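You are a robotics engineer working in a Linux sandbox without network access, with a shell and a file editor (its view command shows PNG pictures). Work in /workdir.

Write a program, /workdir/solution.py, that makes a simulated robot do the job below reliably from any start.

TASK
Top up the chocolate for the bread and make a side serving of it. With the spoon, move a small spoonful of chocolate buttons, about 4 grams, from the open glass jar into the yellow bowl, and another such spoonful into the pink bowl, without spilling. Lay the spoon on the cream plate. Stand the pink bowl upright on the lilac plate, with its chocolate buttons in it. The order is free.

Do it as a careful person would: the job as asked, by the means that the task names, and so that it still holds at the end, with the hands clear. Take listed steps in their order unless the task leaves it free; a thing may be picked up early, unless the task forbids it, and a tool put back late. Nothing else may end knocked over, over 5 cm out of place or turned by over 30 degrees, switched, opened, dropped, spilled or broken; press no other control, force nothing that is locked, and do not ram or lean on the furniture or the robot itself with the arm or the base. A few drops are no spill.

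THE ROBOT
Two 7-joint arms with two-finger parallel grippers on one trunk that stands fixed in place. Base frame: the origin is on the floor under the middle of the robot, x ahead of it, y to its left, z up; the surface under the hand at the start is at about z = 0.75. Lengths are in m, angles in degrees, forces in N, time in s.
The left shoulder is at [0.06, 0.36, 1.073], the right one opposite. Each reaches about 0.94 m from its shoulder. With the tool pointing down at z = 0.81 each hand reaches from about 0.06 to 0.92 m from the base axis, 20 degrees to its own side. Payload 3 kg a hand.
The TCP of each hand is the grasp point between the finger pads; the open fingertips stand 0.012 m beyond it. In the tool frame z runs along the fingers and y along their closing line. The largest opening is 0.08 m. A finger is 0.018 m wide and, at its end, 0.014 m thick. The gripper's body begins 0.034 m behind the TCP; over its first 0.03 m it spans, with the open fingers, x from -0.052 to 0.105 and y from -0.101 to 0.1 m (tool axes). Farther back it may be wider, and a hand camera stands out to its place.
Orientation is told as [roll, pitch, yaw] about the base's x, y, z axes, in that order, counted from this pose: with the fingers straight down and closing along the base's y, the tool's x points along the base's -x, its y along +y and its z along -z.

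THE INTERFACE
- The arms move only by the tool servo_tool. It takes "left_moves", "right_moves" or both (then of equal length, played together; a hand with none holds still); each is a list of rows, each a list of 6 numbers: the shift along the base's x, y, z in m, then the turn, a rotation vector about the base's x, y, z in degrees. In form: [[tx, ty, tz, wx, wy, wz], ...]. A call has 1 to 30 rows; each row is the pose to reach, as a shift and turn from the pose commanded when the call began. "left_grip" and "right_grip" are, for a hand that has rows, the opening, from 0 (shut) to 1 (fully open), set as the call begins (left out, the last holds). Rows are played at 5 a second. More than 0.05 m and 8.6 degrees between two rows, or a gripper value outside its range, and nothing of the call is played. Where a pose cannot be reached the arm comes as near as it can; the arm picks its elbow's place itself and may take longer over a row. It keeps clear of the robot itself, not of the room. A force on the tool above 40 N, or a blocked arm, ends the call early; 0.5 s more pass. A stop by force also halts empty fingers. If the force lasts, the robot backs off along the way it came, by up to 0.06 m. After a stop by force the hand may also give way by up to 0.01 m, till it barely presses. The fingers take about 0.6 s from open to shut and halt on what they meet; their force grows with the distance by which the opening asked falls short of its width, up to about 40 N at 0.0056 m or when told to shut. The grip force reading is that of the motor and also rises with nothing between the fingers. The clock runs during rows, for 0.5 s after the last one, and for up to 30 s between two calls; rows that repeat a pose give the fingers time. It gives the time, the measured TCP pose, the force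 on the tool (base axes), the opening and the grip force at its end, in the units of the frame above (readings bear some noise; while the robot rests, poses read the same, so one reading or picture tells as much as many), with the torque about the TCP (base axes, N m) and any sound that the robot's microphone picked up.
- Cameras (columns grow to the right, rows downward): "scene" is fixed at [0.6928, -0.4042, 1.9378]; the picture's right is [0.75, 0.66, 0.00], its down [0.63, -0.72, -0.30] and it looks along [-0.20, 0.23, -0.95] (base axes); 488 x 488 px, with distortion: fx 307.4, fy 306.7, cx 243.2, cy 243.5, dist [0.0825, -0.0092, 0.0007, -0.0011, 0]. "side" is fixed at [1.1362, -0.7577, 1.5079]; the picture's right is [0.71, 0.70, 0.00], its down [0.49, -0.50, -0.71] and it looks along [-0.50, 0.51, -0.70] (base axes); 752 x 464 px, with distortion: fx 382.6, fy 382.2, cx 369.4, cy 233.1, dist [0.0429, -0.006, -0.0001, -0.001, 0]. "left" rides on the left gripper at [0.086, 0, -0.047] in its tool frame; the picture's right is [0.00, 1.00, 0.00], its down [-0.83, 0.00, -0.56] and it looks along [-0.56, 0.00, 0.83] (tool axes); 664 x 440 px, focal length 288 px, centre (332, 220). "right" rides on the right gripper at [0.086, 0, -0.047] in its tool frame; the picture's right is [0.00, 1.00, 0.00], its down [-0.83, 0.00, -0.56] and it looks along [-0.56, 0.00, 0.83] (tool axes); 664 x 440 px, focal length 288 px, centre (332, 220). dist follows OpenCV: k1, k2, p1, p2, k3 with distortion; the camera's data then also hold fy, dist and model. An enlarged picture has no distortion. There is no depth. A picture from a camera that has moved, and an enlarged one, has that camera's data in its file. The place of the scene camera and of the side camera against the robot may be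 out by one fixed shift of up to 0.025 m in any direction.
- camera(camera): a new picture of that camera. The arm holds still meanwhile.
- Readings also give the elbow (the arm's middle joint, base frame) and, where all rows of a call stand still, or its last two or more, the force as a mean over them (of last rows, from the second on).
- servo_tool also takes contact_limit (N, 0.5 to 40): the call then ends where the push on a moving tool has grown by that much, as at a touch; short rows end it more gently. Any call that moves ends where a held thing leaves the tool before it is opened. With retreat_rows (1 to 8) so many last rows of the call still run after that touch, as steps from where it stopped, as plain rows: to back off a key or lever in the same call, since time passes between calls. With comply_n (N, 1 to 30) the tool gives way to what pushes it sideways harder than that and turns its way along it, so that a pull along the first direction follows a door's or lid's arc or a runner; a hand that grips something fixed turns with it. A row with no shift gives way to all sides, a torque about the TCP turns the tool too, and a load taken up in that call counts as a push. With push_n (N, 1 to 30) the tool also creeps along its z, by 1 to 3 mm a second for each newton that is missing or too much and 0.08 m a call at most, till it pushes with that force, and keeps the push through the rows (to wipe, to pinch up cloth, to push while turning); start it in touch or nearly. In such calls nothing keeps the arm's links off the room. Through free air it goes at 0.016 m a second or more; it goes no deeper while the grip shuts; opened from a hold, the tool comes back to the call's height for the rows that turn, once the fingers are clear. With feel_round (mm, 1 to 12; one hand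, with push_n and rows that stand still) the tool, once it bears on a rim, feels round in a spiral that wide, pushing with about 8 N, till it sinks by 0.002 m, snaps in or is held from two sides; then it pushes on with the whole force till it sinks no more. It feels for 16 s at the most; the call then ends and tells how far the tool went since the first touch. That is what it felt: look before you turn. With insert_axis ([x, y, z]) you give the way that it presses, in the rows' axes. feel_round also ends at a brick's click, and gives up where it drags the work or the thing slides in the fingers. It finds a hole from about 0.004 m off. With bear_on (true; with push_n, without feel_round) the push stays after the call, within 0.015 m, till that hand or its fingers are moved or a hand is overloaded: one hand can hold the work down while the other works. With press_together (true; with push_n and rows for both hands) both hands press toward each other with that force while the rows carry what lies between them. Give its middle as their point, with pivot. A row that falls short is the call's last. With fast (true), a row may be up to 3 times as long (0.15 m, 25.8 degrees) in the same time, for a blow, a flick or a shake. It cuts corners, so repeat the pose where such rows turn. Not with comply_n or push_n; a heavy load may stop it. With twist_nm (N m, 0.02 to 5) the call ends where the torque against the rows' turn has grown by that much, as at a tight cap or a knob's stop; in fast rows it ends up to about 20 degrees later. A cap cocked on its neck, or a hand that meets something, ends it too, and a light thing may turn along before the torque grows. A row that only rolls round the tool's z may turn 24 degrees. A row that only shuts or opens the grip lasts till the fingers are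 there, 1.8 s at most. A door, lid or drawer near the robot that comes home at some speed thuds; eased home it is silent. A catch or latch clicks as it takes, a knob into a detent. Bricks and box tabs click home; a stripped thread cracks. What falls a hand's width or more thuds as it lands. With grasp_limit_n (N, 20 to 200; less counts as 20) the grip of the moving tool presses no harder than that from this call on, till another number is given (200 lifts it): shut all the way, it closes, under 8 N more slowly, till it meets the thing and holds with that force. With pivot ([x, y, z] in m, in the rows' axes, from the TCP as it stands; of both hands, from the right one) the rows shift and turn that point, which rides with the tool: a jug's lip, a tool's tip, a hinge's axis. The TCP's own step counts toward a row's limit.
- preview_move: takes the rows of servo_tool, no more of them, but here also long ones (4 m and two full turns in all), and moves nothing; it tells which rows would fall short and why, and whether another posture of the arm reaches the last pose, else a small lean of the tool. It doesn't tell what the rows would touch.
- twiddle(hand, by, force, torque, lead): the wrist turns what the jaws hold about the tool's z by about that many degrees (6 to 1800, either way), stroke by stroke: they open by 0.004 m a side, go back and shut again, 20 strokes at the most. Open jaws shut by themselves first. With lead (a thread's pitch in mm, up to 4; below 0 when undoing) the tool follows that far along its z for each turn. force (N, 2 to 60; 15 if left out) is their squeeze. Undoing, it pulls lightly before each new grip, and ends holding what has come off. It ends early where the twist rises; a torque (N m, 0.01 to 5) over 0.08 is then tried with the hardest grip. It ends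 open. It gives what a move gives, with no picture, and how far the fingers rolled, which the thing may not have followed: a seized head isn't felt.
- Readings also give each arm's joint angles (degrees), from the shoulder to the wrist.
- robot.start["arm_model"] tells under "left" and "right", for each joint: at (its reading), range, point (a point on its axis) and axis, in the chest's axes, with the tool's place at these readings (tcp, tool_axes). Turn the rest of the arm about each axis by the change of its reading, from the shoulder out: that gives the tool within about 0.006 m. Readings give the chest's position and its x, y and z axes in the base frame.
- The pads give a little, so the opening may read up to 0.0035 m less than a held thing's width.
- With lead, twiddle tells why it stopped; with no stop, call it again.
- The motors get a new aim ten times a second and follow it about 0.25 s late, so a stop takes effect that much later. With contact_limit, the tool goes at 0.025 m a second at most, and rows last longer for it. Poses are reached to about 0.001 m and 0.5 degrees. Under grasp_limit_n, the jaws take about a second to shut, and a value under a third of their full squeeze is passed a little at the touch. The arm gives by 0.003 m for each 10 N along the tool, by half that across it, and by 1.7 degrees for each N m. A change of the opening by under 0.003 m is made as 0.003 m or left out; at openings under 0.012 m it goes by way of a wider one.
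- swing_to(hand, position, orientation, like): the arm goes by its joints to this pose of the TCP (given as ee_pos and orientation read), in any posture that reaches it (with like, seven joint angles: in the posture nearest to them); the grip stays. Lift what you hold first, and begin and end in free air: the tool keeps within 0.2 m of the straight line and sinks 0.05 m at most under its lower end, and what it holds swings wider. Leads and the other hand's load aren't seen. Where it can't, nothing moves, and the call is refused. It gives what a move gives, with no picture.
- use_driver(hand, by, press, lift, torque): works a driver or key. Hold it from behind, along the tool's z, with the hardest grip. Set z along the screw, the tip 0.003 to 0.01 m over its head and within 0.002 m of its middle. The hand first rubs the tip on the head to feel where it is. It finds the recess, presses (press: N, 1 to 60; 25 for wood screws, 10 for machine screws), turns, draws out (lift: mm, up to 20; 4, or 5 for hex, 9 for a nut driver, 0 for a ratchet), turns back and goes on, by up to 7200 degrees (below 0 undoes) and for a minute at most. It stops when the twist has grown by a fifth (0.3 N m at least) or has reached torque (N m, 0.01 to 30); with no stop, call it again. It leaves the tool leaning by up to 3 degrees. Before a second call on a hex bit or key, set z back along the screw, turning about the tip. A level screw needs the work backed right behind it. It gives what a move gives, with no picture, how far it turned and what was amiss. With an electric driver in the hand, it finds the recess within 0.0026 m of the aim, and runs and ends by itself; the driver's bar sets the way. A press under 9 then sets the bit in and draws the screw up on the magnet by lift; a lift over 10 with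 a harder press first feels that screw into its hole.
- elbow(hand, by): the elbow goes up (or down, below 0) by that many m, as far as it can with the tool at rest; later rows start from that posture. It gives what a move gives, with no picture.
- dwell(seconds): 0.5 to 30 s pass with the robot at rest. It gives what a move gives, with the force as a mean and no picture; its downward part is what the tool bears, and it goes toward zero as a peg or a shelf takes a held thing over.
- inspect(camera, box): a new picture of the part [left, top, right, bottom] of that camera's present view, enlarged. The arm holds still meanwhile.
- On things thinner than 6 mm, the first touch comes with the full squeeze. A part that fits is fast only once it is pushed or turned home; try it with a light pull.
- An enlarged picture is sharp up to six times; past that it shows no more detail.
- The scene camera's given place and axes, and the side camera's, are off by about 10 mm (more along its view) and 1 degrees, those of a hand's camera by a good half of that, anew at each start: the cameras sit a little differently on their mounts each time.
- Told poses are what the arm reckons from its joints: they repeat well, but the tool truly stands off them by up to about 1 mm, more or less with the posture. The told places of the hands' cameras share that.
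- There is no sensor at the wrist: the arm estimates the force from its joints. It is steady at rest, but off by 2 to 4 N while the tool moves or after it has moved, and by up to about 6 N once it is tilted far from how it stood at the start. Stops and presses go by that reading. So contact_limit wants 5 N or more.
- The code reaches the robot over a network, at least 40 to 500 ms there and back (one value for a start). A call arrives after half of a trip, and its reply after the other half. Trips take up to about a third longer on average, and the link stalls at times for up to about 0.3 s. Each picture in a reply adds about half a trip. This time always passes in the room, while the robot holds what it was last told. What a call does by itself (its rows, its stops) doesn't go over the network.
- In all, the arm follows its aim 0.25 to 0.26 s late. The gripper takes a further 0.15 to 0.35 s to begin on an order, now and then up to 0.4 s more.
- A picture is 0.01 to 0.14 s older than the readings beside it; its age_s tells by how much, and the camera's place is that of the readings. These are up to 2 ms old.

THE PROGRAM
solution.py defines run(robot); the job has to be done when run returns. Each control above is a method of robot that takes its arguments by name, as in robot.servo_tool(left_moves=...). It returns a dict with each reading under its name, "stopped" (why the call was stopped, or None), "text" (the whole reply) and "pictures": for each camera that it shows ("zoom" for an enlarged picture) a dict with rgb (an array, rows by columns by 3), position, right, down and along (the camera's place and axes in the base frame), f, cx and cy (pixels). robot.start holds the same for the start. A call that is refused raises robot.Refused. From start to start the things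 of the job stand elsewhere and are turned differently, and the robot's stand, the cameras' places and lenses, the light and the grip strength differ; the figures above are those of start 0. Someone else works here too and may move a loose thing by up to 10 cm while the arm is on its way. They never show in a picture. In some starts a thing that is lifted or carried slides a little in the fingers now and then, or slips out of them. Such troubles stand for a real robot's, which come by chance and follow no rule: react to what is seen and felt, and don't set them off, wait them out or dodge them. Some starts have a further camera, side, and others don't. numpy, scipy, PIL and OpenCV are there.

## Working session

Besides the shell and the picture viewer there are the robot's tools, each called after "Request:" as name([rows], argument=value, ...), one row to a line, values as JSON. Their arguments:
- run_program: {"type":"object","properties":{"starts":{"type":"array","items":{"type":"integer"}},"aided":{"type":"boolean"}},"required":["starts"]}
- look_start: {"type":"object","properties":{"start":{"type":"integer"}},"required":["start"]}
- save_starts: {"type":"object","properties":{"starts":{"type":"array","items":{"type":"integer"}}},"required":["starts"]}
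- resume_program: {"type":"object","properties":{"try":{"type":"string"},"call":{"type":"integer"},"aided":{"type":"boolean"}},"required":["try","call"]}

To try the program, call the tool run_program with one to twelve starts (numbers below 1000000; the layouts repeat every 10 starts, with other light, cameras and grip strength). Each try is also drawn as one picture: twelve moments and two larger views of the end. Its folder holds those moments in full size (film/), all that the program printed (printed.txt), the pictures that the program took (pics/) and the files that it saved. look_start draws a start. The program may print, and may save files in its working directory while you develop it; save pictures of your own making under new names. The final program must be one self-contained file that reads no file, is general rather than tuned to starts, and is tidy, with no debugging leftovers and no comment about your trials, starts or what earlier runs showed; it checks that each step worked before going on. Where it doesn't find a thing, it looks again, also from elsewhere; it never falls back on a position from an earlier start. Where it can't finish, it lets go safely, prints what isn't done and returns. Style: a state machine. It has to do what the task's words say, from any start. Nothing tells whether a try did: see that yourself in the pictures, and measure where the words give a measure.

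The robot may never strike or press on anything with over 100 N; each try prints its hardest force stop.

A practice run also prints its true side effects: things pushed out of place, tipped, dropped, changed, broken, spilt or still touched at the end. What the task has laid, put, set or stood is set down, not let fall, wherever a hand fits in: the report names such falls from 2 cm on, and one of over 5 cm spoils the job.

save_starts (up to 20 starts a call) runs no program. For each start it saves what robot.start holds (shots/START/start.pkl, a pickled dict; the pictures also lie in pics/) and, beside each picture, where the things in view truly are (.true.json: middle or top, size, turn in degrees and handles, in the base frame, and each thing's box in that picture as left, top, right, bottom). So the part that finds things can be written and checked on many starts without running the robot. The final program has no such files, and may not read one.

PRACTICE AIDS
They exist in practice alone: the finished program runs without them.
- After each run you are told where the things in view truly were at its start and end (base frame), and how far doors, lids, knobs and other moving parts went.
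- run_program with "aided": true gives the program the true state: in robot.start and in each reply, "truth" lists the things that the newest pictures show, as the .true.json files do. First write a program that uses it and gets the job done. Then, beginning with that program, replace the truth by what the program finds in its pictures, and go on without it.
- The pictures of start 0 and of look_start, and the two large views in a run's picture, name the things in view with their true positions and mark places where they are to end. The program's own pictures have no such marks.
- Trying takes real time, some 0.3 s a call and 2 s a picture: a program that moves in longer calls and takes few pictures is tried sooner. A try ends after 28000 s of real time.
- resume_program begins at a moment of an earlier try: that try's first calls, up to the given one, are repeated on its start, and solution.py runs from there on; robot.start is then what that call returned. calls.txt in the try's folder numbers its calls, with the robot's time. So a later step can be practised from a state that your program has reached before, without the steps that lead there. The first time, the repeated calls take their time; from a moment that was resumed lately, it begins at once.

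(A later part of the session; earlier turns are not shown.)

```bash
cd /workdir && cat src/g_arm.py src/i_find.py
```

```text
def box_points(low, high, spacing=0.02):
    """Points all over the faces of a box."""
    lines = [np.linspace(a, b, 2 + int(abs(b - a) / spacing)) for a, b in zip(low, high)]
    points = np.stack(np.meshgrid(*lines), -1).reshape(-1, 3)
    return points[np.any(np.isclose(points, low) | np.isclose(points, high), axis=1)]


HAND_BOXES = [((-0.034, -0.102, -0.125), (0.034, 0.102, -0.034)), ((0.034, -0.03, -0.075), (0.106, 0.03, -0.034))]
HAND_POINTS = np.concatenate([box_points(*box) for box in HAND_BOXES])
JOINT_ROOM = 3.0
ARM_GAP = 0.06
Route = namedtuple("Route", "start over goal joints postures")


def finger_boxes(gap, pad=0.0):
    for side in (1, -1):
        yield (-0.010 - pad, side * (gap / 2 - pad), -0.010), (0.010 + pad, side * (gap / 2 + 0.015 + pad), 0.012 + pad)
        yield (-0.011 - pad, side * (gap / 2 - pad), -0.036), (0.011 + pad, side * (gap / 2 + 0.027 + pad), -0.010 + pad)


class Arm:
    """One arm: its readings, its moves and its camera."""

    def __init__(self, rig, side):
        self.rig, self.robot, self.side = rig, rig.robot, side
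        self.chain = Chain(self.robot.start["arm_model"][side], np.array(self.robot.start["chest position"]))
        self.rest = pose([0.36, 1.45 * self.chain.shoulder[1], 1.12], TOOL_DOWN)
        self.lens = View(self.robot.start["pictures"][side])
        self.mount, self.white = np.zeros(6), self.lens.white
        self.load, self.laden = np.zeros((0, 3)), False

    @property
    def other(self):
        return self.rig.right if self is self.rig.left else self.rig.left

    @property
    def pose(self):
        reading = self.rig.reading
        axes = Rotation.from_euler("xyz", reading[self.side + "_orientation"], degrees=True).as_matrix()
        return pose(reading[self.side + "_ee_pos"], axes @ TOOL_DOWN)

    @property
    def joints(self):
        return np.array(self.rig.reading[self.side + "_joint angles"], float)

    @property
    def gap(self):
        return float(self.rig.reading[self.side + "_finger_gap"])

    def at(self, goal, distance, angle):
        off = apart(self.pose, goal)
        return off[0] <= distance and off[1] <= angle

    def shape(self, joints, whole=True):
        """Balls (middles and radii) that fill the arm; unless whole, without the fingers and their load."""
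        tool, points, _ = self.chain.forward(joints)
        parts = [HAND_POINTS]
        if whole:
            parts += [self.load] + [box_corners(*box) for box in finger_boxes(self.gap)]
        hand = place(tool, np.concatenate(parts))
        bends = [points[0], points[2], points[3], points[4], place(tool, [0, 0, -0.21])]
        links = np.concatenate([np.linspace(a, b, 6) for a, b in zip(bends, bends[1:])]
                               + [place(tool, [[0, 0, -0.16], [0, 0, -0.26]])])
        return np.r_[hand, links], np.r_[np.zeros(len(hand)), np.full(len(links), 0.06)]

    def clearance(self, joints, whole=True):
        """The least distance to the table and the things on it."""
        return self.rig.room.clearance(*self.shape(joints, whole))

    def elbow_room(self, postures, their_posture=None):
        """The least distance to the other arm, in the posture given or as it stands now."""
        theirs, their_radii = self.other.shape(self.other.joints if their_posture is None else their_posture)
        return min((cdist(mine, theirs) - radii[:, None] - their_radii).min() for mine, radii in map(self.shape, postures))

    def posture(self, goal, margin=0.02, whole=True):
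        """A posture at the goal that has room in the joints and is clear of the things, or None."""
        joints = self.chain.posture(goal)
        if joints is None or self.chain.room(joints) < JOINT_ROOM or self.clearance(joints, whole) < margin:
            return None
        return joints

    def ease(self, joints, way, margin=0.005, whole=False):
        """The least room in the joints on a way from the given posture; below 0 where the way is barred."""
        postures = self.chain.follow(joints, way)
        if postures is None or min(self.clearance(posture, whole) for posture in postures) < margin:
            return -1.0
        return min(map(self.chain.room, postures))

    def make_room(self, postures):
        """Send the other arm to rest if it is in the way of these postures."""
        if self.elbow_room(postures) < ARM_GAP:
            self.other.park()

    def send(self, way, opening=None, **options):
        """Go through the poses, a row each, as far as the arm gets; tells why it was stopped, or None."""
        if opening is not None:
            options[self.side + "_grip"] = float(np.clip(opening / 0.08, 0, 1))
        way = through([self.pose] + list(way), 0.045, 8.0)
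        for part in np.array_split(np.arange(len(way)), int(np.ceil(len(way) / 30))):
            now = self.pose
            options[self.side + "_moves"] = [
                np.r_[way[k][:3, 3] - now[:3, 3], turn_between(now[:3, :3], way[k][:3, :3])].tolist() for k in part]
            stopped = self.rig.note(self.robot.servo_tool(**options))["stopped"]
            if stopped or not self.at(way[part[-1]], 0.01, 5.0):
                return stopped
        return None

    def play(self, way, opening=None, **options):
        """Go through the poses and make sure that the last one is reached."""
        postures = self.chain.follow(self.joints, way[::2] + way[-1:])
        if postures is not None:
            self.make_room(postures)
        stopped = self.send(way, opening, **options)
        if not stopped and self.at(way[-1], 0.01, 5.0) and not self.at(way[-1], 0.0015, 1.0):
            stopped = self.send(way[-1:] * 2, **options)
        if stopped:
            raise Trouble(f"the {self.side} arm was stopped: {stopped}")
        if not self.at(way[-1], 0.004, 2.5):
            raise ShortOfGoal(f"the {self.side} arm fell short")

    def move(self, goal, step=0.03, angle=6.0, **options):
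        self.play(between(self.pose, goal, step, angle), **options)

    def grip(self, opening, **options):
        self.send([self.pose] * 5, opening, **options)

    def raised(self, goal, height):
        """The goal, lifted where need be till the hand and its load are that high over the table."""
        lowest = place(goal, np.r_[HAND_POINTS, self.load, [[0, 0.06, 0.012], [0, -0.06, 0.012]]])[:, 2].min()
        return shifted(goal, UP * max(0.0, self.rig.room.table + height - lowest))

    def route(self, goal, joints):
        """A way to the goal in the given posture: up into free air, across by the joints and down; or None."""
        for height in (0.16, 0.22, 0.30):
            start, over = self.raised(self.pose, height), self.raised(goal, height)
            rise = self.chain.follow(self.joints, between(self.pose, start))
            fall = self.chain.follow(joints, between(goal, over))
            if fall is None:
                return None
            if rise is None:
                start, rise = self.pose, [self.joints]
            across = list(np.linspace(rise[-1], fall[-1], 12))
            if min(map(self.clearance, across)) > min(0.035, self.clearance(rise[-1]) - 0.002):
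                return Route(start, over, goal, fall[-1], rise + across + fall)
        return None

    def travel(self, route, careful=True):
        """Go a route; if careful, the other arm is sent to rest where it is in the way."""
        if route is None:
            raise Trouble(f"the {self.side} arm has no free way")
        if self.at(route.goal, 0.001, 1.0):
            return
        if careful:
            self.make_room(route.postures)
        if not self.at(route.start, 0.002, 2.0):
            self.send(between(self.pose, route.start))
        if not self.swing(route.over, route.joints):
            if careful:
                self.other.park()
            if not (careful and self.swing(route.over, route.joints)):
                self.move(route.over)
        if not self.at(route.goal, 0.002, 2.0):
            self.move(route.goal)

    def swing(self, goal, joints):
        """Go to the goal by the joints; tells whether the robot found a way."""
        angles = Rotation.from_matrix(goal[:3, :3] @ TOOL_DOWN).as_euler("xyz", degrees=True)
        try:
            reply = self.robot.swing_to(hand=self.side, position=goal[:3, 3].tolist(), orientation=angles.tolist(),
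                                        like=joints.tolist())
        except self.robot.Refused:
            return False
        if self.rig.note(reply)["stopped"]:
            raise Trouble(f"the {self.side} arm was stopped: {reply['stopped']}")
        return True

    def park(self):
        if self.laden:
            raise ShortOfGoal(f"the {self.side} arm is in the way")
        self.travel(self.route(self.rest, self.chain.posture(self.rest)), careful=False)

    def go(self, goals, beside=()):
        """Go to the first of the poses that is easy to get to, and tell whether there was one.

        beside holds postures that the other arm has or will have; it then stays where it is.
        """
        beside = list(beside) + [self.other.joints] * self.other.laden
        for goal in goals:
            joints = self.posture(goal, 0.03)
            if joints is None or self.chain.room(joints) < 10:
                continue
            if any(self.elbow_room([joints], theirs) < ARM_GAP + 0.01 for theirs in beside):
                continue
            route = self.route(goal, joints)
            if route and not (beside and self.elbow_room(route.postures) < ARM_GAP):
                try:
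                    self.travel(route, careful=not beside)
                    return True
                except ShortOfGoal:
                    continue
        return False

    def aim(self, target, sights, beside=(), aside=0.0):
        """Point the camera at a target, or aside of it, by the first sight (distance, heading, dip) that can be had."""
        return self.go((camera_pose(target, *sight, roll) @ pose([0.0, aside, 0.0])
                        for sight in sights for roll in (0, -60, 60, -120, 120, 180)), beside)

    def hover(self, goal, joints, over):
        """Go to a pose from which a straight way leads to the goal, to be reached in the given posture."""
        self.travel(self.route(over, self.chain.follow(joints, between(goal, over))[-1]))

    def look(self, point=None, radius=0.0):
        """A picture from the hand's camera; with a point, an enlarged one of what lies round it."""
        if point is None:
            picture = self.robot.camera(camera=self.side)["pictures"][self.side]
        else:
            lens = self.lens
            local = (point - place(self.pose, CAMERA_AT)) @ self.pose[:3, :3] @ CAMERA_AXES - self.mount[:3]
            local = local @ cv2.Rodrigues(self.mount[3:])[0]
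            half = lens.size / 2 * np.clip(radius * lens.focal[0] / local[2] / (lens.size[1] / 2), 1 / 6, 1)
            middle = np.clip(local[:2] / local[2] * lens.focal + lens.middle, half, lens.size - half)
            box = np.round(np.r_[middle - half, middle + half]).astype(int).tolist()
            picture = self.robot.inspect(camera=self.side, box=box)["pictures"]["zoom"]
        view = View(picture, self.mount, self.white)
        for arm in (self, self.other):
            for box in list(finger_boxes(arm.gap, 0.005 if arm is self else 0.003)) + (HAND_BOXES if arm is not self else []):
                view.hide(place(arm.pose, box_corners(*box)))
        view.hide(place(self.pose, self.load))
        if point is None:
            for middle, radius in zip(*self.other.shape(self.other.joints)):
                if radius:
                    view.hide(middle + 0.8 * radius * box_corners([-1] * 3, [1] * 3))
            self.rig.room.note_ground(view)
        return view


GROUND_CELL = 0.005
GROUND = level_grid(WORK_LOW, WORK_HIGH, GROUND_CELL, NOMINAL_TABLE)
CLUTTER_HEIGHT = 0.038


class Room:
    """What is known of the table, the round things on it, the spoon while it lies, and where the table is bare."""

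    def __init__(self):
        self.table, self.things = NOMINAL_TABLE, {}
        self.spoon, self.spoon_fell = None, False
        self.bare = np.zeros(GROUND.shape[:2], bool)
        self.to_clutter = np.zeros(GROUND.shape[:2])

    def note_ground(self, view):
        """Note where a view shows the table, or one of the known things on it."""
        bright, red, blue = view.tints()
        plain = (np.abs(red - 0.03) < 0.12) & (np.abs(blue + 0.05) < 0.14) & (bright > -0.75)
        share, seen = view.sample(plain.astype(np.float32), GROUND)
        self.bare |= seen & (share > 0.9) & (np.linalg.norm(GROUND - view.at, axis=2) < 2.2 * (view.at[2] - self.table))
        known = [(centre, KINDS[name].radius + 0.02) for name, centre in self.things.items()]
        if self.spoon is not None:
            known += [(point, 0.02) for point in place(self.spoon, SPOON_POINTS)]
        for centre, radius in known:
            self.bare |= np.linalg.norm(GROUND[..., :2] - centre[:2], axis=2) < radius
        self.to_clutter = GROUND_CELL * ndimage.distance_transform_edt(ndimage.binary_opening(self.bare, disc(5)))

    def clearance(self, points, radii=0.0, but=()):
        """The least distance of balls to the table and to what is on it, leaving out the things named."""
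        gaps = points[:, 2] - self.table
        cells = (points[:, :2] - WORK_LOW).T / GROUND_CELL
        out = ndimage.map_coordinates(self.to_clutter, cells, order=0, mode="nearest") - GROUND_CELL
        bodies = [(out, gaps - CLUTTER_HEIGHT)]
        for name, centre in self.things.items():
            if name not in but:
                bodies.append((np.linalg.norm(points[:, :2] - centre[:2], axis=1) - KINDS[name].radius - 0.0015,
                               points[:, 2] - centre[2] - KINDS[name].height - 0.0015))
        for out, over in bodies:
            outside = np.hypot(np.maximum(out, 0), np.maximum(over, 0))
            gaps = np.minimum(gaps, outside + np.minimum(np.maximum(out, over), 0))
        if self.spoon is not None and "spoon" not in but:
            gaps = np.minimum(gaps, cdist(points, place(self.spoon, SPOON_POINTS)).min(axis=1) - 0.008)
        return float((gaps - radii).min())

    def on_table(self, points):
        """Whether all points are surely over the table, as they lie between things that stand on it."""
        rims = [centre + KINDS[name].patch * flat(angle) for name, centre in self.things.items() for angle in range(0, 360, 45)]
        return np.all(Delaunay(np.array(rims)[:, :2]).find_simplex(points[..., :2]) >= 0, axis=-1)

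    def lying(self, middle, heading, face_down=False):
        """The spoon's pose flat on the table."""
        return pose(np.r_[middle[:2], self.table], turn("z", heading)) @ lie(face_down)

    def resting(self, middle, heading, face_down=False):
        """The pose in which the spoon comes to rest at a place, on the table or the dishes that stand there."""
        along = np.linspace(-0.09, 0.092, 92)
        heights = np.full(len(along), self.table)
        for name, centre in self.things.items():
            if name != "jar":
                radii = np.linalg.norm((middle + np.outer(along, flat(heading)) - centre)[:, :2], axis=1)
                heights = np.maximum(heights, centre[2] + np.interp(radii, *SECTIONS[name.split()[1]], right=-1.0))
        pitches = np.arange(-30.0, 30.1, 0.25)
        slopes = np.tan(np.radians(pitches))
        lifts = (heights - lowest_line(along, face_down) + np.outer(slopes, along)).max(axis=1)
        best = np.argmin(lifts - slopes * SPOON_BALANCE)
        return pose(np.r_[middle[:2], lifts[best]], turn("z", heading) @ turn("y", pitches[best])) @ lie(face_down)


class Rig:
    """The robot, its newest readings and the room round it."""

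    def __init__(self, robot):
        self.robot, self.reading, self.room = robot, dict(robot.start), Room()
        self.left, self.right = Arm(self, "left"), Arm(self, "right")

    def note(self, reply):
        self.reading.update(reply)
        return reply


OVERVIEWS = [("left", 0.55, 0.24), ("right", 0.62, -0.28), ("right", 0.80, -0.35), ("left", 0.72, 0.35),
             ("left", 0.50, 0.00), ("right", 0.42, -0.25), ("left", 0.40, 0.40), ("right", 0.72, -0.02)]
CALIBRATION_SIGHTS = [(0.16, 0.0, 88), (0.16, 0.07, 88), (0.2, -0.1, 88), (0.16, -0.07, 88), (0.19, 0.05, 62)]
SPOON_ON_TABLE = (0.005, 0.005, 0.0005, 1.0, 0.5, 3.0)


class Finder:
    """Finds and measures things with the hands' cameras, and notes them in the room."""

    def __init__(self, rig):
        self.rig, self.room = rig, rig.room
        self.ruled_out = {name: [] for name in KINDS}
        self.doubted = {name: [] for name in KINDS}

    def doubts(self, view, name):
        """Whether a view speaks against a thing's noted place; one that twice proved right all the same stands."""
        centre = self.room.things[name]
        if sum(span(centre, old) < 0.008 for old in self.doubted[name]) >= 2 or not has_moved(view, name, centre):
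            return False
        self.doubted[name].append(centre)
        return True

    def go_and_see(self, target, distance, aside=0.0, dips=(85, 72, 60)):
        """Bring a camera over a point, an empty hand's if one can get there; gives that arm, or None."""
        for arm in sorted((self.rig.left, self.rig.right), key=lambda arm: (len(arm.load), span(arm.chain.shoulder, target))):
            azimuth = bearing(target - arm.chain.shoulder) + aside
            sights = [(distance, azimuth + by, dip) for dip in dips for by in (0, -40, 40)]
            if not arm.laden and arm.aim(target, sights, aside=0.7 * distance if len(arm.load) else 0.0):
                return arm
        return None

    def overviews(self, near=None):
        """Wide views of the table, one after another, beginning near a place."""
        stands = OVERVIEWS if near is None else sorted(OVERVIEWS, key=lambda stand: span(stand[1:], near))
        for side, x, y in stands:
            arm = getattr(self.rig, side)
            if not arm.laden and arm.aim(np.array([x, y, self.room.table]), [(0.52, 0, 80), (0.52, 0, 65), (0.45, 0, 55)]):
                yield arm.look()

    def search(self, names, near=None):
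        """Look over the table till each of the things is seen, and note their rough places."""
        best = {name: (0.0, None) for name in names}
        for view in self.overviews(near):
            for name in names:
                if name == "spoon":
                    found, score = spot_spoon(view, self.room.table)
                else:
                    found, score = spot_round(view, name, self.room.table, avoid=self.ruled_out[name])
                if found is not None:
                    pixel = view.project(found[:3, 3] if name == "spoon" else found)
                    score -= 0.25 * np.abs((pixel - view.middle) / view.middle).max() ** 2
                    best[name] = max(best[name], (score, found), key=lambda entry: entry[0])
            if min(score for score, _ in best.values()) > 0.7:
                break
        for name, (score, found) in best.items():
            if score < 0.35:
                raise Trouble(f"the {name} is not to be seen")
            if name == "spoon":
                self.room.spoon = found
            else:
                self.room.things[name] = found

    def measure(self, arm, name):
        """Measure a round thing's rim from where the camera is now, note its place, and tell whether that worked."""
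        view, near = arm.look(), self.room.things[name]
        rough, score = spot_round(view, name, near[2], near - 0.06, near + 0.06, self.ruled_out[name])
        if score < 0.35:
            return False
        rims = [trace_rim(view, name, rough, 0.016)]
        if rims[0].support < 0.6 and span(near, rough) < 0.03:
            rims.append(trace_rim(view, name, near, 0.006))
        rim = max(rims, key=lambda rim: rim.support)
        sure = rim.support > 0.3 and abs(rim.radius - KINDS[name].radius) < 0.003
        if sure or span(near, rough) > 0.03:
            self.room.things[name] = rim.centre if sure else rough
        return sure

    def locate(self, name):
        """Measure a round thing from above; where it isn't found, search for it and try again."""
        for attempt in range(6):
            near = self.room.things[name]
            arm = self.go_and_see(near + UP * KINDS[name].height, 0.24 + 0.06 * (attempt % 2), 50 * (attempt % 2))
            if arm and self.measure(arm, name):
                if span(near, self.room.things[name]) < 0.05:
                    return self.room.things[name]
            elif attempt % 2:
                self.ruled_out[name] = [near] if attempt == 3 else []
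                self.search([name], near)
        raise Trouble(f"the {name} can't be measured")

    def views_round(self, arm, name):
        """Close views of a round thing from several sides, each with the thing's rough place in it."""
        near, used = self.room.things[name], []
        azimuth, rim_middle = bearing(near - arm.chain.shoulder), near + UP * KINDS[name].height
        for distance, aside, dip in CALIBRATION_SIGHTS:
            turns = sorted(range(-180, 180, 20),
                           key=lambda by: abs(by) / 10 - min([abs(wrap(by - old)) for old in used] + [100]))
            if arm.go(camera_pose(rim_middle + flat(azimuth + by + 90) * aside, distance, azimuth + by, dip) for by in turns):
                used.append(bearing(arm.pose[:3, 1]) - 90 - azimuth)
                view = arm.look()
                rough, score = spot_round(view, name, near[2], near - 0.035, near + 0.035)
                if score > 0.35:
                    yield view, rough

    def calibrate(self, arm, name):
        """Work out how the camera sits on the hand, from views of one rim."""
        for _ in range(3):
            centre, sights = self.room.things[name], list(self.views_round(arm, name))
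            rims = [trace_rim(view, name, rough, 0.016, 0.16 * KINDS[name].radius) for view, rough in sights]
            for last in (False, True):
                rims = [rim for rim in rims if rim.support > 0.3]
                if len(rims) < 3:
                    break
                mount, centre, misfit = fit_mount(rims, name, centre)
                if last and misfit < 0.0012:
                    arm.mount, self.room.things[name] = mount, np.r_[centre[:2], self.room.table]
                    return
                for view, _ in sights:
                    view.mount(mount)
                rims = [trace_rim(view, name, centre, 0.003) for view, _ in sights]
            self.ruled_out[name] = [] if rims else [self.room.things[name]]
            self.search([name], self.room.things[name])
        raise Trouble(f"the {arm.side} camera can't be set up")

    def measure_spoon(self, arm):
        """Measure the lying spoon from where the camera is now, note its pose, and tell whether that worked."""
        room, near = self.room, self.room.spoon[:3, 3]
        rough, score = spot_spoon(arm.look(), room.table, near - 0.05, near + 0.05)
        guesses = [room.spoon] + [rough] * (score > 0.5)
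        view, fits = arm.look(guesses[-1][:3, 3], 0.135), []
        for guess, face_down in product(guesses, (False, True) if room.spoon_fell else (False,)):
            for settle in (room.lying, room.resting):
                start = settle(guess[:3, 3], bearing(guess[:3, 0]), face_down)
                if settle == room.lying or start[2, 3] > room.table + lie(face_down)[2, 3] + 0.002:
                    spoon, score = fit_spoon([view], start, SPOON_ON_TABLE)
                    fits.append((score, settle(spoon[:3, 3], bearing(spoon[:3, 0]), face_down)))
        score, spoon = max(fits, key=lambda fit: fit[0])
        if score > 0.14:
            room.spoon = spoon
        return score > 0.14

    def locate_spoon(self):
        """Measure the lying spoon from above; where it isn't found, search for it and try again."""
        for attempt in range(5):
            near = self.room.spoon[:3, 3]
            arm = self.go_and_see(near, 0.27 + 0.05 * (attempt % 2), 50 * (attempt % 2))
            if arm and self.measure_spoon(arm):
                return self.room.spoon
            self.search(["spoon"], near)
        raise Trouble("the spoon can't be measured")
```

```bash
cd /workdir && cat src/k_spoonwork.py
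```

```text
FINGER_END = 0.012
CARRY_HEIGHT = 0.235
SHOW_HEADING = -85.0
SHOW_PLACES = [(0.53, 0.07), (0.58, 0.14), (0.50, -0.02)]
# A grasp: where along the spoon it is, how the hand is turned, and how the spoon lies. Edge grasps come from above;
# the flat one comes from behind and takes the handle by its faces, so that the spoon can neither sag nor roll.
Grasp = namedtuple("Grasp", "along flip face_down", defaults=[False])
FLAT_GRASP = Grasp(-0.077, None)
GIVING_GRASPS = [Grasp(0.014, 180), Grasp(0.014, 0)]
TURNING_GRASP = Grasp(-0.008, 180, True)
EDGE_GRASPS = (GIVING_GRASPS + [Grasp(*where) for where in product((-0.012, 0.061, -0.04), (0, 180))]
               + [Grasp(*where, True) for where in product((-0.008, 0.061, -0.04, -0.07), (0, 180))])


def grasp_pose(grasp):
    """The tool's pose in the spoon's frame."""
    if grasp == FLAT_GRASP:
        return pose([grasp.along, 0.0, 0.001], turn("y", 88.5) @ turn("z", -90))
    edge = place(lie(grasp.face_down), [grasp.along, 0.0, spoon_section(grasp.along)[1]])
    tool = pose([edge[0], 0.0, max(FINGER_END + 0.0008, edge[2] + 0.005)], turn("z", grasp.flip) @ TOOL_DOWN)
    return np.linalg.inv(lie(grasp.face_down)) @ tool


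def fills(gap, grasp):
    """Whether shut fingers stand as far apart as they do with the spoon between them."""
    width = 0.002 if grasp == FLAT_GRASP else 2 * spoon_section(grasp.along)[0]
    return max(0.0012, width - 0.01) < gap < width + 0.008


def drawn_back(tool, distance):
    return shifted(tool, -distance * tool[:3, 2])


def spoon_at(tip, heading, pitch):
    """The spoon's pose with its tip at a point, pointing along a heading and pitch degrees down."""
    axes = turn("z", heading) @ turn("y", pitch)
    return pose(tip - axes @ SPOON_TIP, axes)


def least_pitch(forward, height, margin):
    """The least pitch at which the spoon, its tip that far past the jar's axis and that high, clears the rim."""
    rim = np.array([JAR_WALL / 2 - KINDS["jar"].radius, KINDS["jar"].height])
    along = np.linspace(SPOON_SHAPE[0, 0], SPOON_HOLLOW[0], 80)
    under = np.c_[along, 0 * along, spoon_section(along)[2]] - SPOON_TIP
    for pitch in np.arange(0.0, 90.0, 0.5):
        points = (under @ turn("y", pitch).T)[:, ::2] + [forward, height]
        if np.linalg.norm(np.maximum(points - rim, 0), axis=1).min() > margin:
            return pitch
    return 90.0


# A stroke is a list of steps: how far the tip is past a vessel's axis, how high it is, and the spoon's pitch.
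BEFORE_VESSEL = (-0.05, CARRY_HEIGHT, 0.0)
OVER_JAR = (-0.01, 0.135, 76.0)
TO_JAR = [(0.02, 0.19, 0.0), (0.02, 0.135, 10.0)]
INTO_JAR = [(0.018, 0.105, 13.0), (0.012, 0.085, 33.0), (0.005, 0.068, 52.0), (-0.005, 0.055, 76.0), OVER_JAR]
OUT_OF_JAR = [(0.02, 0.125, 12.0), (0.02, 0.17, 0.0)]
SETTLE = [(0.02, 0.305, -26.0)] * 3 + [(0.02, CARRY_HEIGHT, 0.0)]
TO_BOWL = [(0.025, 0.20, 0.0), (0.02, 0.11, 15.0)]
INTO_BOWL = [(0.015, 0.06, 26.0), (0.008, 0.035, 33.0)]
TIPPING_HEIGHTS = {"yellow bowl": 0.027, "pink bowl": 0.014}


def digging_stroke(depth):
    """Down behind the heap, forward to the far wall, up along that, and away from it well below the rim."""
    wall = 0.04
    forth = np.linspace((-0.003, depth), (wall, depth + 0.002), 12)
    up = np.r_[np.linspace((wall, depth + 0.005), (wall, 0.076), 11), np.linspace((0.037, 0.081), (0.022, 0.097), 6)]
    return ([(-0.005, height, 74.0) for height in np.linspace(0.045, depth, 7)]
            + [(*tip, least_pitch(*tip, 0.004) + 4) for tip in forth]
            + [(*tip, least_pitch(*tip, margin)) for tip, margin in zip(up, np.linspace(0.012, 0.006, len(up)))])


def tipping_stroke(height, pitch):
    """Tip the spoon out low in a bowl, jog it, and bring it up again."""
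    jog = [(0.0, height, pitch), (0.0, height, pitch), (0.0, height + 0.012, pitch)]
    return ([(0.002, height + 0.004, 38.0), (0.0, height, 45.0)] + jog * 2
            + [(0.0, 0.05, 72.0), (0.005, 0.09, 45.0), (0.025, CARRY_HEIGHT, 0.0)])


class Spoon:
    """Handles the spoon; hold is its pose in the frame of the tool that has it."""

    def __init__(self, rig, finder):
        self.rig, self.room, self.finder = rig, rig.room, finder
        self.arm, self.grasp, self.hold = None, None, None
        self.tipped_into = None

    @property
    def pose(self):
        return self.arm.pose @ self.hold

    @property
    def flat(self):
        return self.arm is not None and self.grasp == FLAT_GRASP

    @property
    def face_down(self):
        if self.arm and not self.flat:
            return self.grasp.face_down
        return is_face_down(self.pose if self.arm else self.room.spoon)

    @property
    def gripped(self):
        return fills(self.arm.gap, self.grasp)

    @property
    def seated(self):
        """Whether the spoon sits well enough in the flat grasp to work with."""
        slip = grasp_pose(self.grasp) @ self.hold
        along, aside, _ = place(slip, [self.grasp.along, 0.0, 0.001]) - [self.grasp.along, 0.0, 0.0]
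        return abs(along) < 0.011 and abs(aside) < 0.007 and abs(bearing(slip[:3, 0])) < 15

    def tool(self, spoon):
        return spoon @ np.linalg.inv(self.hold)

    def note_hold(self, arm, grasp, hold):
        """Note which hand has the spoon, if any, and how."""
        if self.arm not in (None, arm):
            self.arm.load, self.arm.laden = np.zeros((0, 3)), False
        self.arm, self.grasp, self.hold = arm, grasp, hold
        if arm:
            arm.load = place(hold, SPOON_POINTS - 0.004 * UP)

    def check_grip(self):
        if not self.gripped:
            raise Trouble("the spoon is not in the fingers")

    def let_go(self):
        """Open the fingers, note about where the spoon is left, and lift the hand clear."""
        arm, spoon, face_down = self.arm, self.pose, self.face_down
        self.room.spoon_fell = face_down or self.flat or not self.gripped
        arm.grip(arm.gap + 0.02)
        self.room.spoon = self.room.resting(spoon[:3, 3], bearing(spoon[:3, 0]), face_down)
        self.note_hold(None, None, None)
        back = drawn_back(arm.pose, 0.045)
        arm.send(through([arm.pose, back, arm.raised(back, 0.09)], 0.015))
        arm.grip(0.08)

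    def low_posture(self, arm, goal, room=JOINT_ROOM):
        """The posture at a pose near the table that can be reached from straight above, or None."""
        joints = arm.posture(goal, 0.001, whole=False)
        if joints is None or arm.ease(joints, between(goal, shifted(goal, 0.17 * UP)), 0.0) < room:
            return None
        return joints

    def can_take(self, arm, grasp, spoon, room=JOINT_ROOM):
        return self.low_posture(arm, spoon @ grasp_pose(grasp), room) is not None

    def pick(self, arm, grasp):
        """Take the spoon from where it lies; tells whether it was still there."""
        goal = self.room.spoon @ grasp_pose(grasp)
        arm.hover(goal, self.low_posture(arm, goal), shifted(goal, 0.07 * UP))
        if not self.finder.measure_spoon(arm):
            return False
        spoon = self.room.spoon
        moved, turned = apart(goal, spoon @ grasp_pose(grasp))
        if moved > 0.01 or turned > 6:
            return False
        goal = spoon @ grasp_pose(grasp)
        arm.move(shifted(goal, 0.03 * UP), opening=2 * spoon_section(grasp.along)[0] + 0.026)
        arm.move(goal, 0.006, contact_limit=8)
        arm.grip(0.0)
        arm.grip(0.0)
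        hold = np.linalg.inv(arm.pose) @ spoon
        hold[1, 3], self.room.spoon = 0.0, None
        self.note_hold(arm, grasp, hold)
        self.check_grip()
        arm.move(shifted(arm.pose, 0.03 * UP), 0.006)
        arm.move(arm.raised(arm.pose, 0.15), 0.02)
        self.check_grip()
        return True

    def laying_pose(self, spoon):
        """The tool's pose that leaves the spoon in a resting pose; held flat, it can only be stood on its tip."""
        if self.flat:
            return self.tool(spoon_at(place(spoon, SPOON_TIP * [1, 1, 0]) + 0.004 * UP, bearing(spoon[:3, 0]), 34.0))
        return shifted(spoon @ grasp_pose(self.grasp), 0.002 * UP)

    def lay(self, spoon, plate=None):
        """Bring the spoon down to a resting pose and let go; tells whether its plate, if any, was still there."""
        arm, goal = self.arm, self.laying_pose(spoon)
        arm.hover(goal, self.low_posture(arm, goal), shifted(goal, 0.09 * UP))
        self.check_grip()
        for height, step in ((0.045, 0.015), (0.006, 0.005), (0.0, 0.0008)):
            touched = arm.send(between(arm.pose, shifted(goal, height * UP), step), contact_limit=7)
            self.check_grip()
            if not arm.at(shifted(goal, height * UP), 0.008 if touched else 0.004, 3.0):
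                raise Trouble("the spoon met something on its way down")
            if plate and height and self.finder.doubts(arm.look(), plate):
                arm.move(arm.raised(arm.pose, 0.15), 0.015)
                return False
        self.let_go()
        return True

    def place_on(self, plate, arm, grasp):
        """A resting pose on a plate to which an arm can bring the spoon by a grasp, or None."""
        centre, options = self.room.things[plate], []
        for heading in range(0, 360, 15):
            spoon = self.room.resting(centre - 0.024 * flat(heading), heading)
            joints = self.low_posture(arm, spoon @ grasp_pose(grasp))
            free = self.room.clearance(place(spoon, SPOON_POINTS) + 0.01 * UP, but=(plate, "spoon"))
            if joints is not None and free > 0.015:
                options.append((min(arm.chain.room(joints), 15) + 500 * min(arm.clearance(joints, False), 0.03), heading, spoon))
        return max(options)[2] if options else None

    def free_place(self, takers):
        """A pose on bare table to lay the spoon in, where one of the takers (arm and grasp) gets it well; or None."""
        places = [self.room.lying(middle, heading, self.grasp.face_down) for heading in range(0, 360, 30)
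                  for middle in level_grid(WORK_LOW, WORK_HIGH, 0.03, 0.0).reshape(-1, 3)]
        spots = np.array([place(spoon, SPOON_POINTS) for spoon in places])
        places = [spoon for spoon, sure in zip(places, self.room.on_table(spots)) if sure]
        places.sort(key=lambda spoon: max(span(spoon[:3, 3], arm.chain.shoulder) for arm in (self.arm, takers[0][0])) * 0.5
                    + span(spoon[:3, 3], self.pose[:3, 3]))
        for margin, room in ((0.035, 10.0), (0.02, 5.0)):
            for spoon in places:
                goal = self.laying_pose(spoon)
                if (self.room.clearance(place(spoon, SPOON_POINTS) * [1, 1, 0] + UP * (self.room.table + margin + 0.001)) > margin
                        and self.room.clearance(place(goal, HAND_POINTS)) > margin - 0.015
                        and self.low_posture(self.arm, goal) is not None
                        and any(self.can_take(arm, grasp, spoon, room) for arm, grasp in takers)):
                    return spoon
        return None

    def ease(self, way):
        """The least room in the joints on straight ways from where the holding arm is through some poses."""
        return self.arm.ease(self.arm.joints, through([self.arm.pose] + way, 0.04, 12.0), 0.003)

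    def meeting(self, grasp):
        """The spoon's pose and the giving arm's posture, for the other hand to take it by a grasp."""
        giver, taker, options = self.arm, self.arm.other, []
        for x, y in SHOW_PLACES:
            for heading in SHOW_HEADING + np.array([0, -20, 20]):
                tip = [x, y, self.room.table + 0.14] + 0.08 * flat(heading)
                spoon = spoon_at(tip, heading, 35.0) @ lie(self.grasp.face_down)
                giving, taking = giver.posture(self.tool(spoon)), taker.posture(spoon @ grasp_pose(grasp))
                if giving is not None and taking is not None:
                    ease = self.ease([self.tool(spoon)]) if self.flat else giver.chain.room(giving)
                    options.append((min(ease, taker.chain.room(taking), 25.0), -len(options), spoon, giving))
        if not options or max(options)[0] < JOINT_ROOM:
            raise Trouble("the hands can't meet")
        return max(options)[2:]

    def hand_over(self, grasp):
        """Pass the spoon to the other hand, which takes it by the grasp."""
        giver, taker = self.arm, self.arm.other
        spoon, posture = self.meeting(grasp)
        if self.flat:
            giver.move(self.tool(spoon))
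        else:
            giver.travel(giver.route(self.tool(spoon), posture))
        self.check_grip()
        goal = self.pose @ grasp_pose(grasp)
        if not taker.go((drawn_back(goal, distance) for distance in (0.12, 0.16, 0.2)), beside=[giver.joints]):
            taker.park()
            raise Trouble(f"the {taker.side} hand can't get to the spoon")
        taker.send(between(taker.pose, drawn_back(goal, 0.04), 0.02), 0.044)
        stopped = taker.send(between(taker.pose, goal, 0.005) + [goal], contact_limit=7)
        self.check_grip()
        if not stopped and taker.at(goal, 0.003, 2.0):
            taker.grip(0.0)
            taker.grip(0.0)
        if not fills(taker.gap, grasp):
            taker.grip(0.044)
            taker.send(between(taker.pose, drawn_back(goal, 0.12), 0.02))
            raise Trouble(f"the {taker.side} hand didn't get hold of the spoon")
        giver.grip(0.03)
        self.note_hold(taker, grasp, np.linalg.inv(grasp_pose(grasp)))
        giver.send(between(giver.pose, drawn_back(giver.pose, 0.12), 0.015))
        giver.grip(0.08)
        self.check_grip()

    def poses(self, stroke, centre, heading):
        """The tool's poses for a stroke at a vessel."""
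        return [self.tool(spoon_at(centre + flat(heading) * forward + UP * height, heading, pitch))
                for forward, height, pitch in stroke]

    def level(self):
        """The tool's poses that bring the spoon straight up out of whatever it is in, and level it."""
        tip, heading = place(self.pose, SPOON_TIP), bearing(self.pose[:3, 1]) - 90
        out = shifted(self.arm.pose, UP * max(0.0, self.room.table + 0.14 - tip[2]))
        return [out, self.tool(spoon_at(np.r_[tip[:2], self.room.table + CARRY_HEIGHT], heading, 0.0))]

    def withdraw(self):
        way = self.level() if self.flat and not self.face_down else [self.arm.raised(self.arm.pose, 0.15)]
        self.arm.send(through([self.arm.pose] + way, 0.015, 4.0))

    def approach(self, name, stroke, exactly):
        """Go to where a stroke at a vessel begins, see to that one's place, and give a heading for the stroke."""
        for _ in range(6):
            centre = self.room.things[name]
            headings, eases = sorted(range(-180, 0, 10), key=lambda heading: abs(heading - SHOW_HEADING)), []
            for heading in headings:
                eases.append(min(self.ease(self.poses(stroke, centre, heading)), 20.0))
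                if eases[-1] == 20.0:
                    break
            if max(eases) < JOINT_ROOM:
                raise Trouble(f"the spoon can't get into the {name}")
            heading = headings[np.argmax(eases)]
            self.arm.move(self.poses(stroke, centre, heading)[0], 0.02, 5.0)
            if not exactly and not self.finder.doubts(self.arm.look(), name):
                return heading
            found = self.finder.measure(self.arm, name)
            if span(centre, self.room.things[name]) < 0.015:
                if found:
                    return heading
                self.finder.search([name], centre)
        raise Trouble(f"the {name} can't be measured")

    def work(self, name, start, *stages):
        """Make a stroke at a vessel; between its stages the camera checks that the vessel is still there."""
        stroke = [step for stage in stages for step in stage]
        heading = self.approach(name, [start] + stroke[::2] + stroke[-1:], exactly=start == OVER_JAR)
        for stage in stages:
            if stage is not stages[0] and self.finder.doubts(self.arm.look(), name):
                raise Trouble(f"the {name} has been moved")
            self.arm.laden, self.tipped_into = True, name if stage is stages[-1] else None
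            self.arm.play(through([self.arm.pose] + self.poses(stage, self.room.things[name], heading), 0.02, 4.5))
            self.check_grip()

    def scoop(self, depth):
        """Tip what is on the spoon back into the jar and take a new spoonful."""
        if self.arm.laden:
            self.work("jar", BEFORE_VESSEL, TO_JAR, INTO_JAR)
        self.work("jar", OVER_JAR, [(-0.005, 0.06, 74.0)], digging_stroke(depth) + OUT_OF_JAR + SETTLE)

    def pour(self, name, pitch=80.0):
        """Tip what is on the spoon into a vessel."""
        if name == "jar":
            self.work(name, BEFORE_VESSEL, TO_JAR, INTO_JAR + [(0.02, CARRY_HEIGHT, 0.0)])
        else:
            self.work(name, BEFORE_VESSEL, TO_BOWL, INTO_BOWL, tipping_stroke(TIPPING_HEIGHTS[name], pitch))

    def show(self):
        """Hold the spoon level and face up between the arms."""
        goals = [self.tool(spoon_at([x, y, self.room.table + CARRY_HEIGHT] + 0.03 * flat(heading), heading, 0.0))
                 for x, y in SHOW_PLACES for heading in SHOW_HEADING + np.array([0, -25, 25])]
        if self.face_down:
            self.arm.go(goals)
        goal = next((goal for goal in goals if self.ease([goal]) > 2 * JOINT_ROOM), None)
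        if goal is None:
            raise Trouble("the spoon can't be held up to the camera")
        self.arm.move(goal, 0.02, 5.0)

    def view(self, side, dip):
        """A close view of the spoon by the other hand, from side degrees off its tip; or None."""
        eye, heading = self.arm.other, bearing(self.pose[:3, 0]) + 180 + side
        sights = [(distance, heading + by, dip - lower) for lower, by in ((0, 0), (5, 0), (5, -0.25 * side), (10, 0))
                  for distance in (0.26, 0.32)]
        if not eye.aim(place(self.pose, SPOON_HOLLOW), sights, beside=[self.arm.joints]):
            return None
        return eye.look(place(self.pose, [0.045, 0.0, 0.01]), 0.05)

    def inspect(self):
        """Measure how the spoon sits in the fingers, and give the numbers of buttons that may be on it."""
        for spread in (1.0, 2.5, 2.5):
            self.show()
            views = [view for view in (self.view(*sight) for sight in ((-65, 62), (0, 72), (65, 62))) if view]
            if len(views) < 2:
                raise Trouble("the spoon can't be looked at")
            spoon, score = fit_spoon(views, self.pose, spread * np.array([0.003, 0.002, 0.001, 2.0, 2.0, 3.0]),
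                                     np.array([FLAT_GRASP.along, 0.0, 0.001]), OUTLINE[:, 0] > -0.02)
            if score > 0.2:
                moved = np.linalg.norm(place(spoon, SPOON_TIP) - place(self.pose, SPOON_TIP))
                self.note_hold(self.arm, self.grasp, np.linalg.inv(self.arm.pose) @ spoon)
                if moved < 0.025:
                    counts = Heap(views, spoon).counts()
                    self.arm.laden = counts[0] > 0
                    return counts
        raise Trouble("the spoon can't be made out in the fingers")
```

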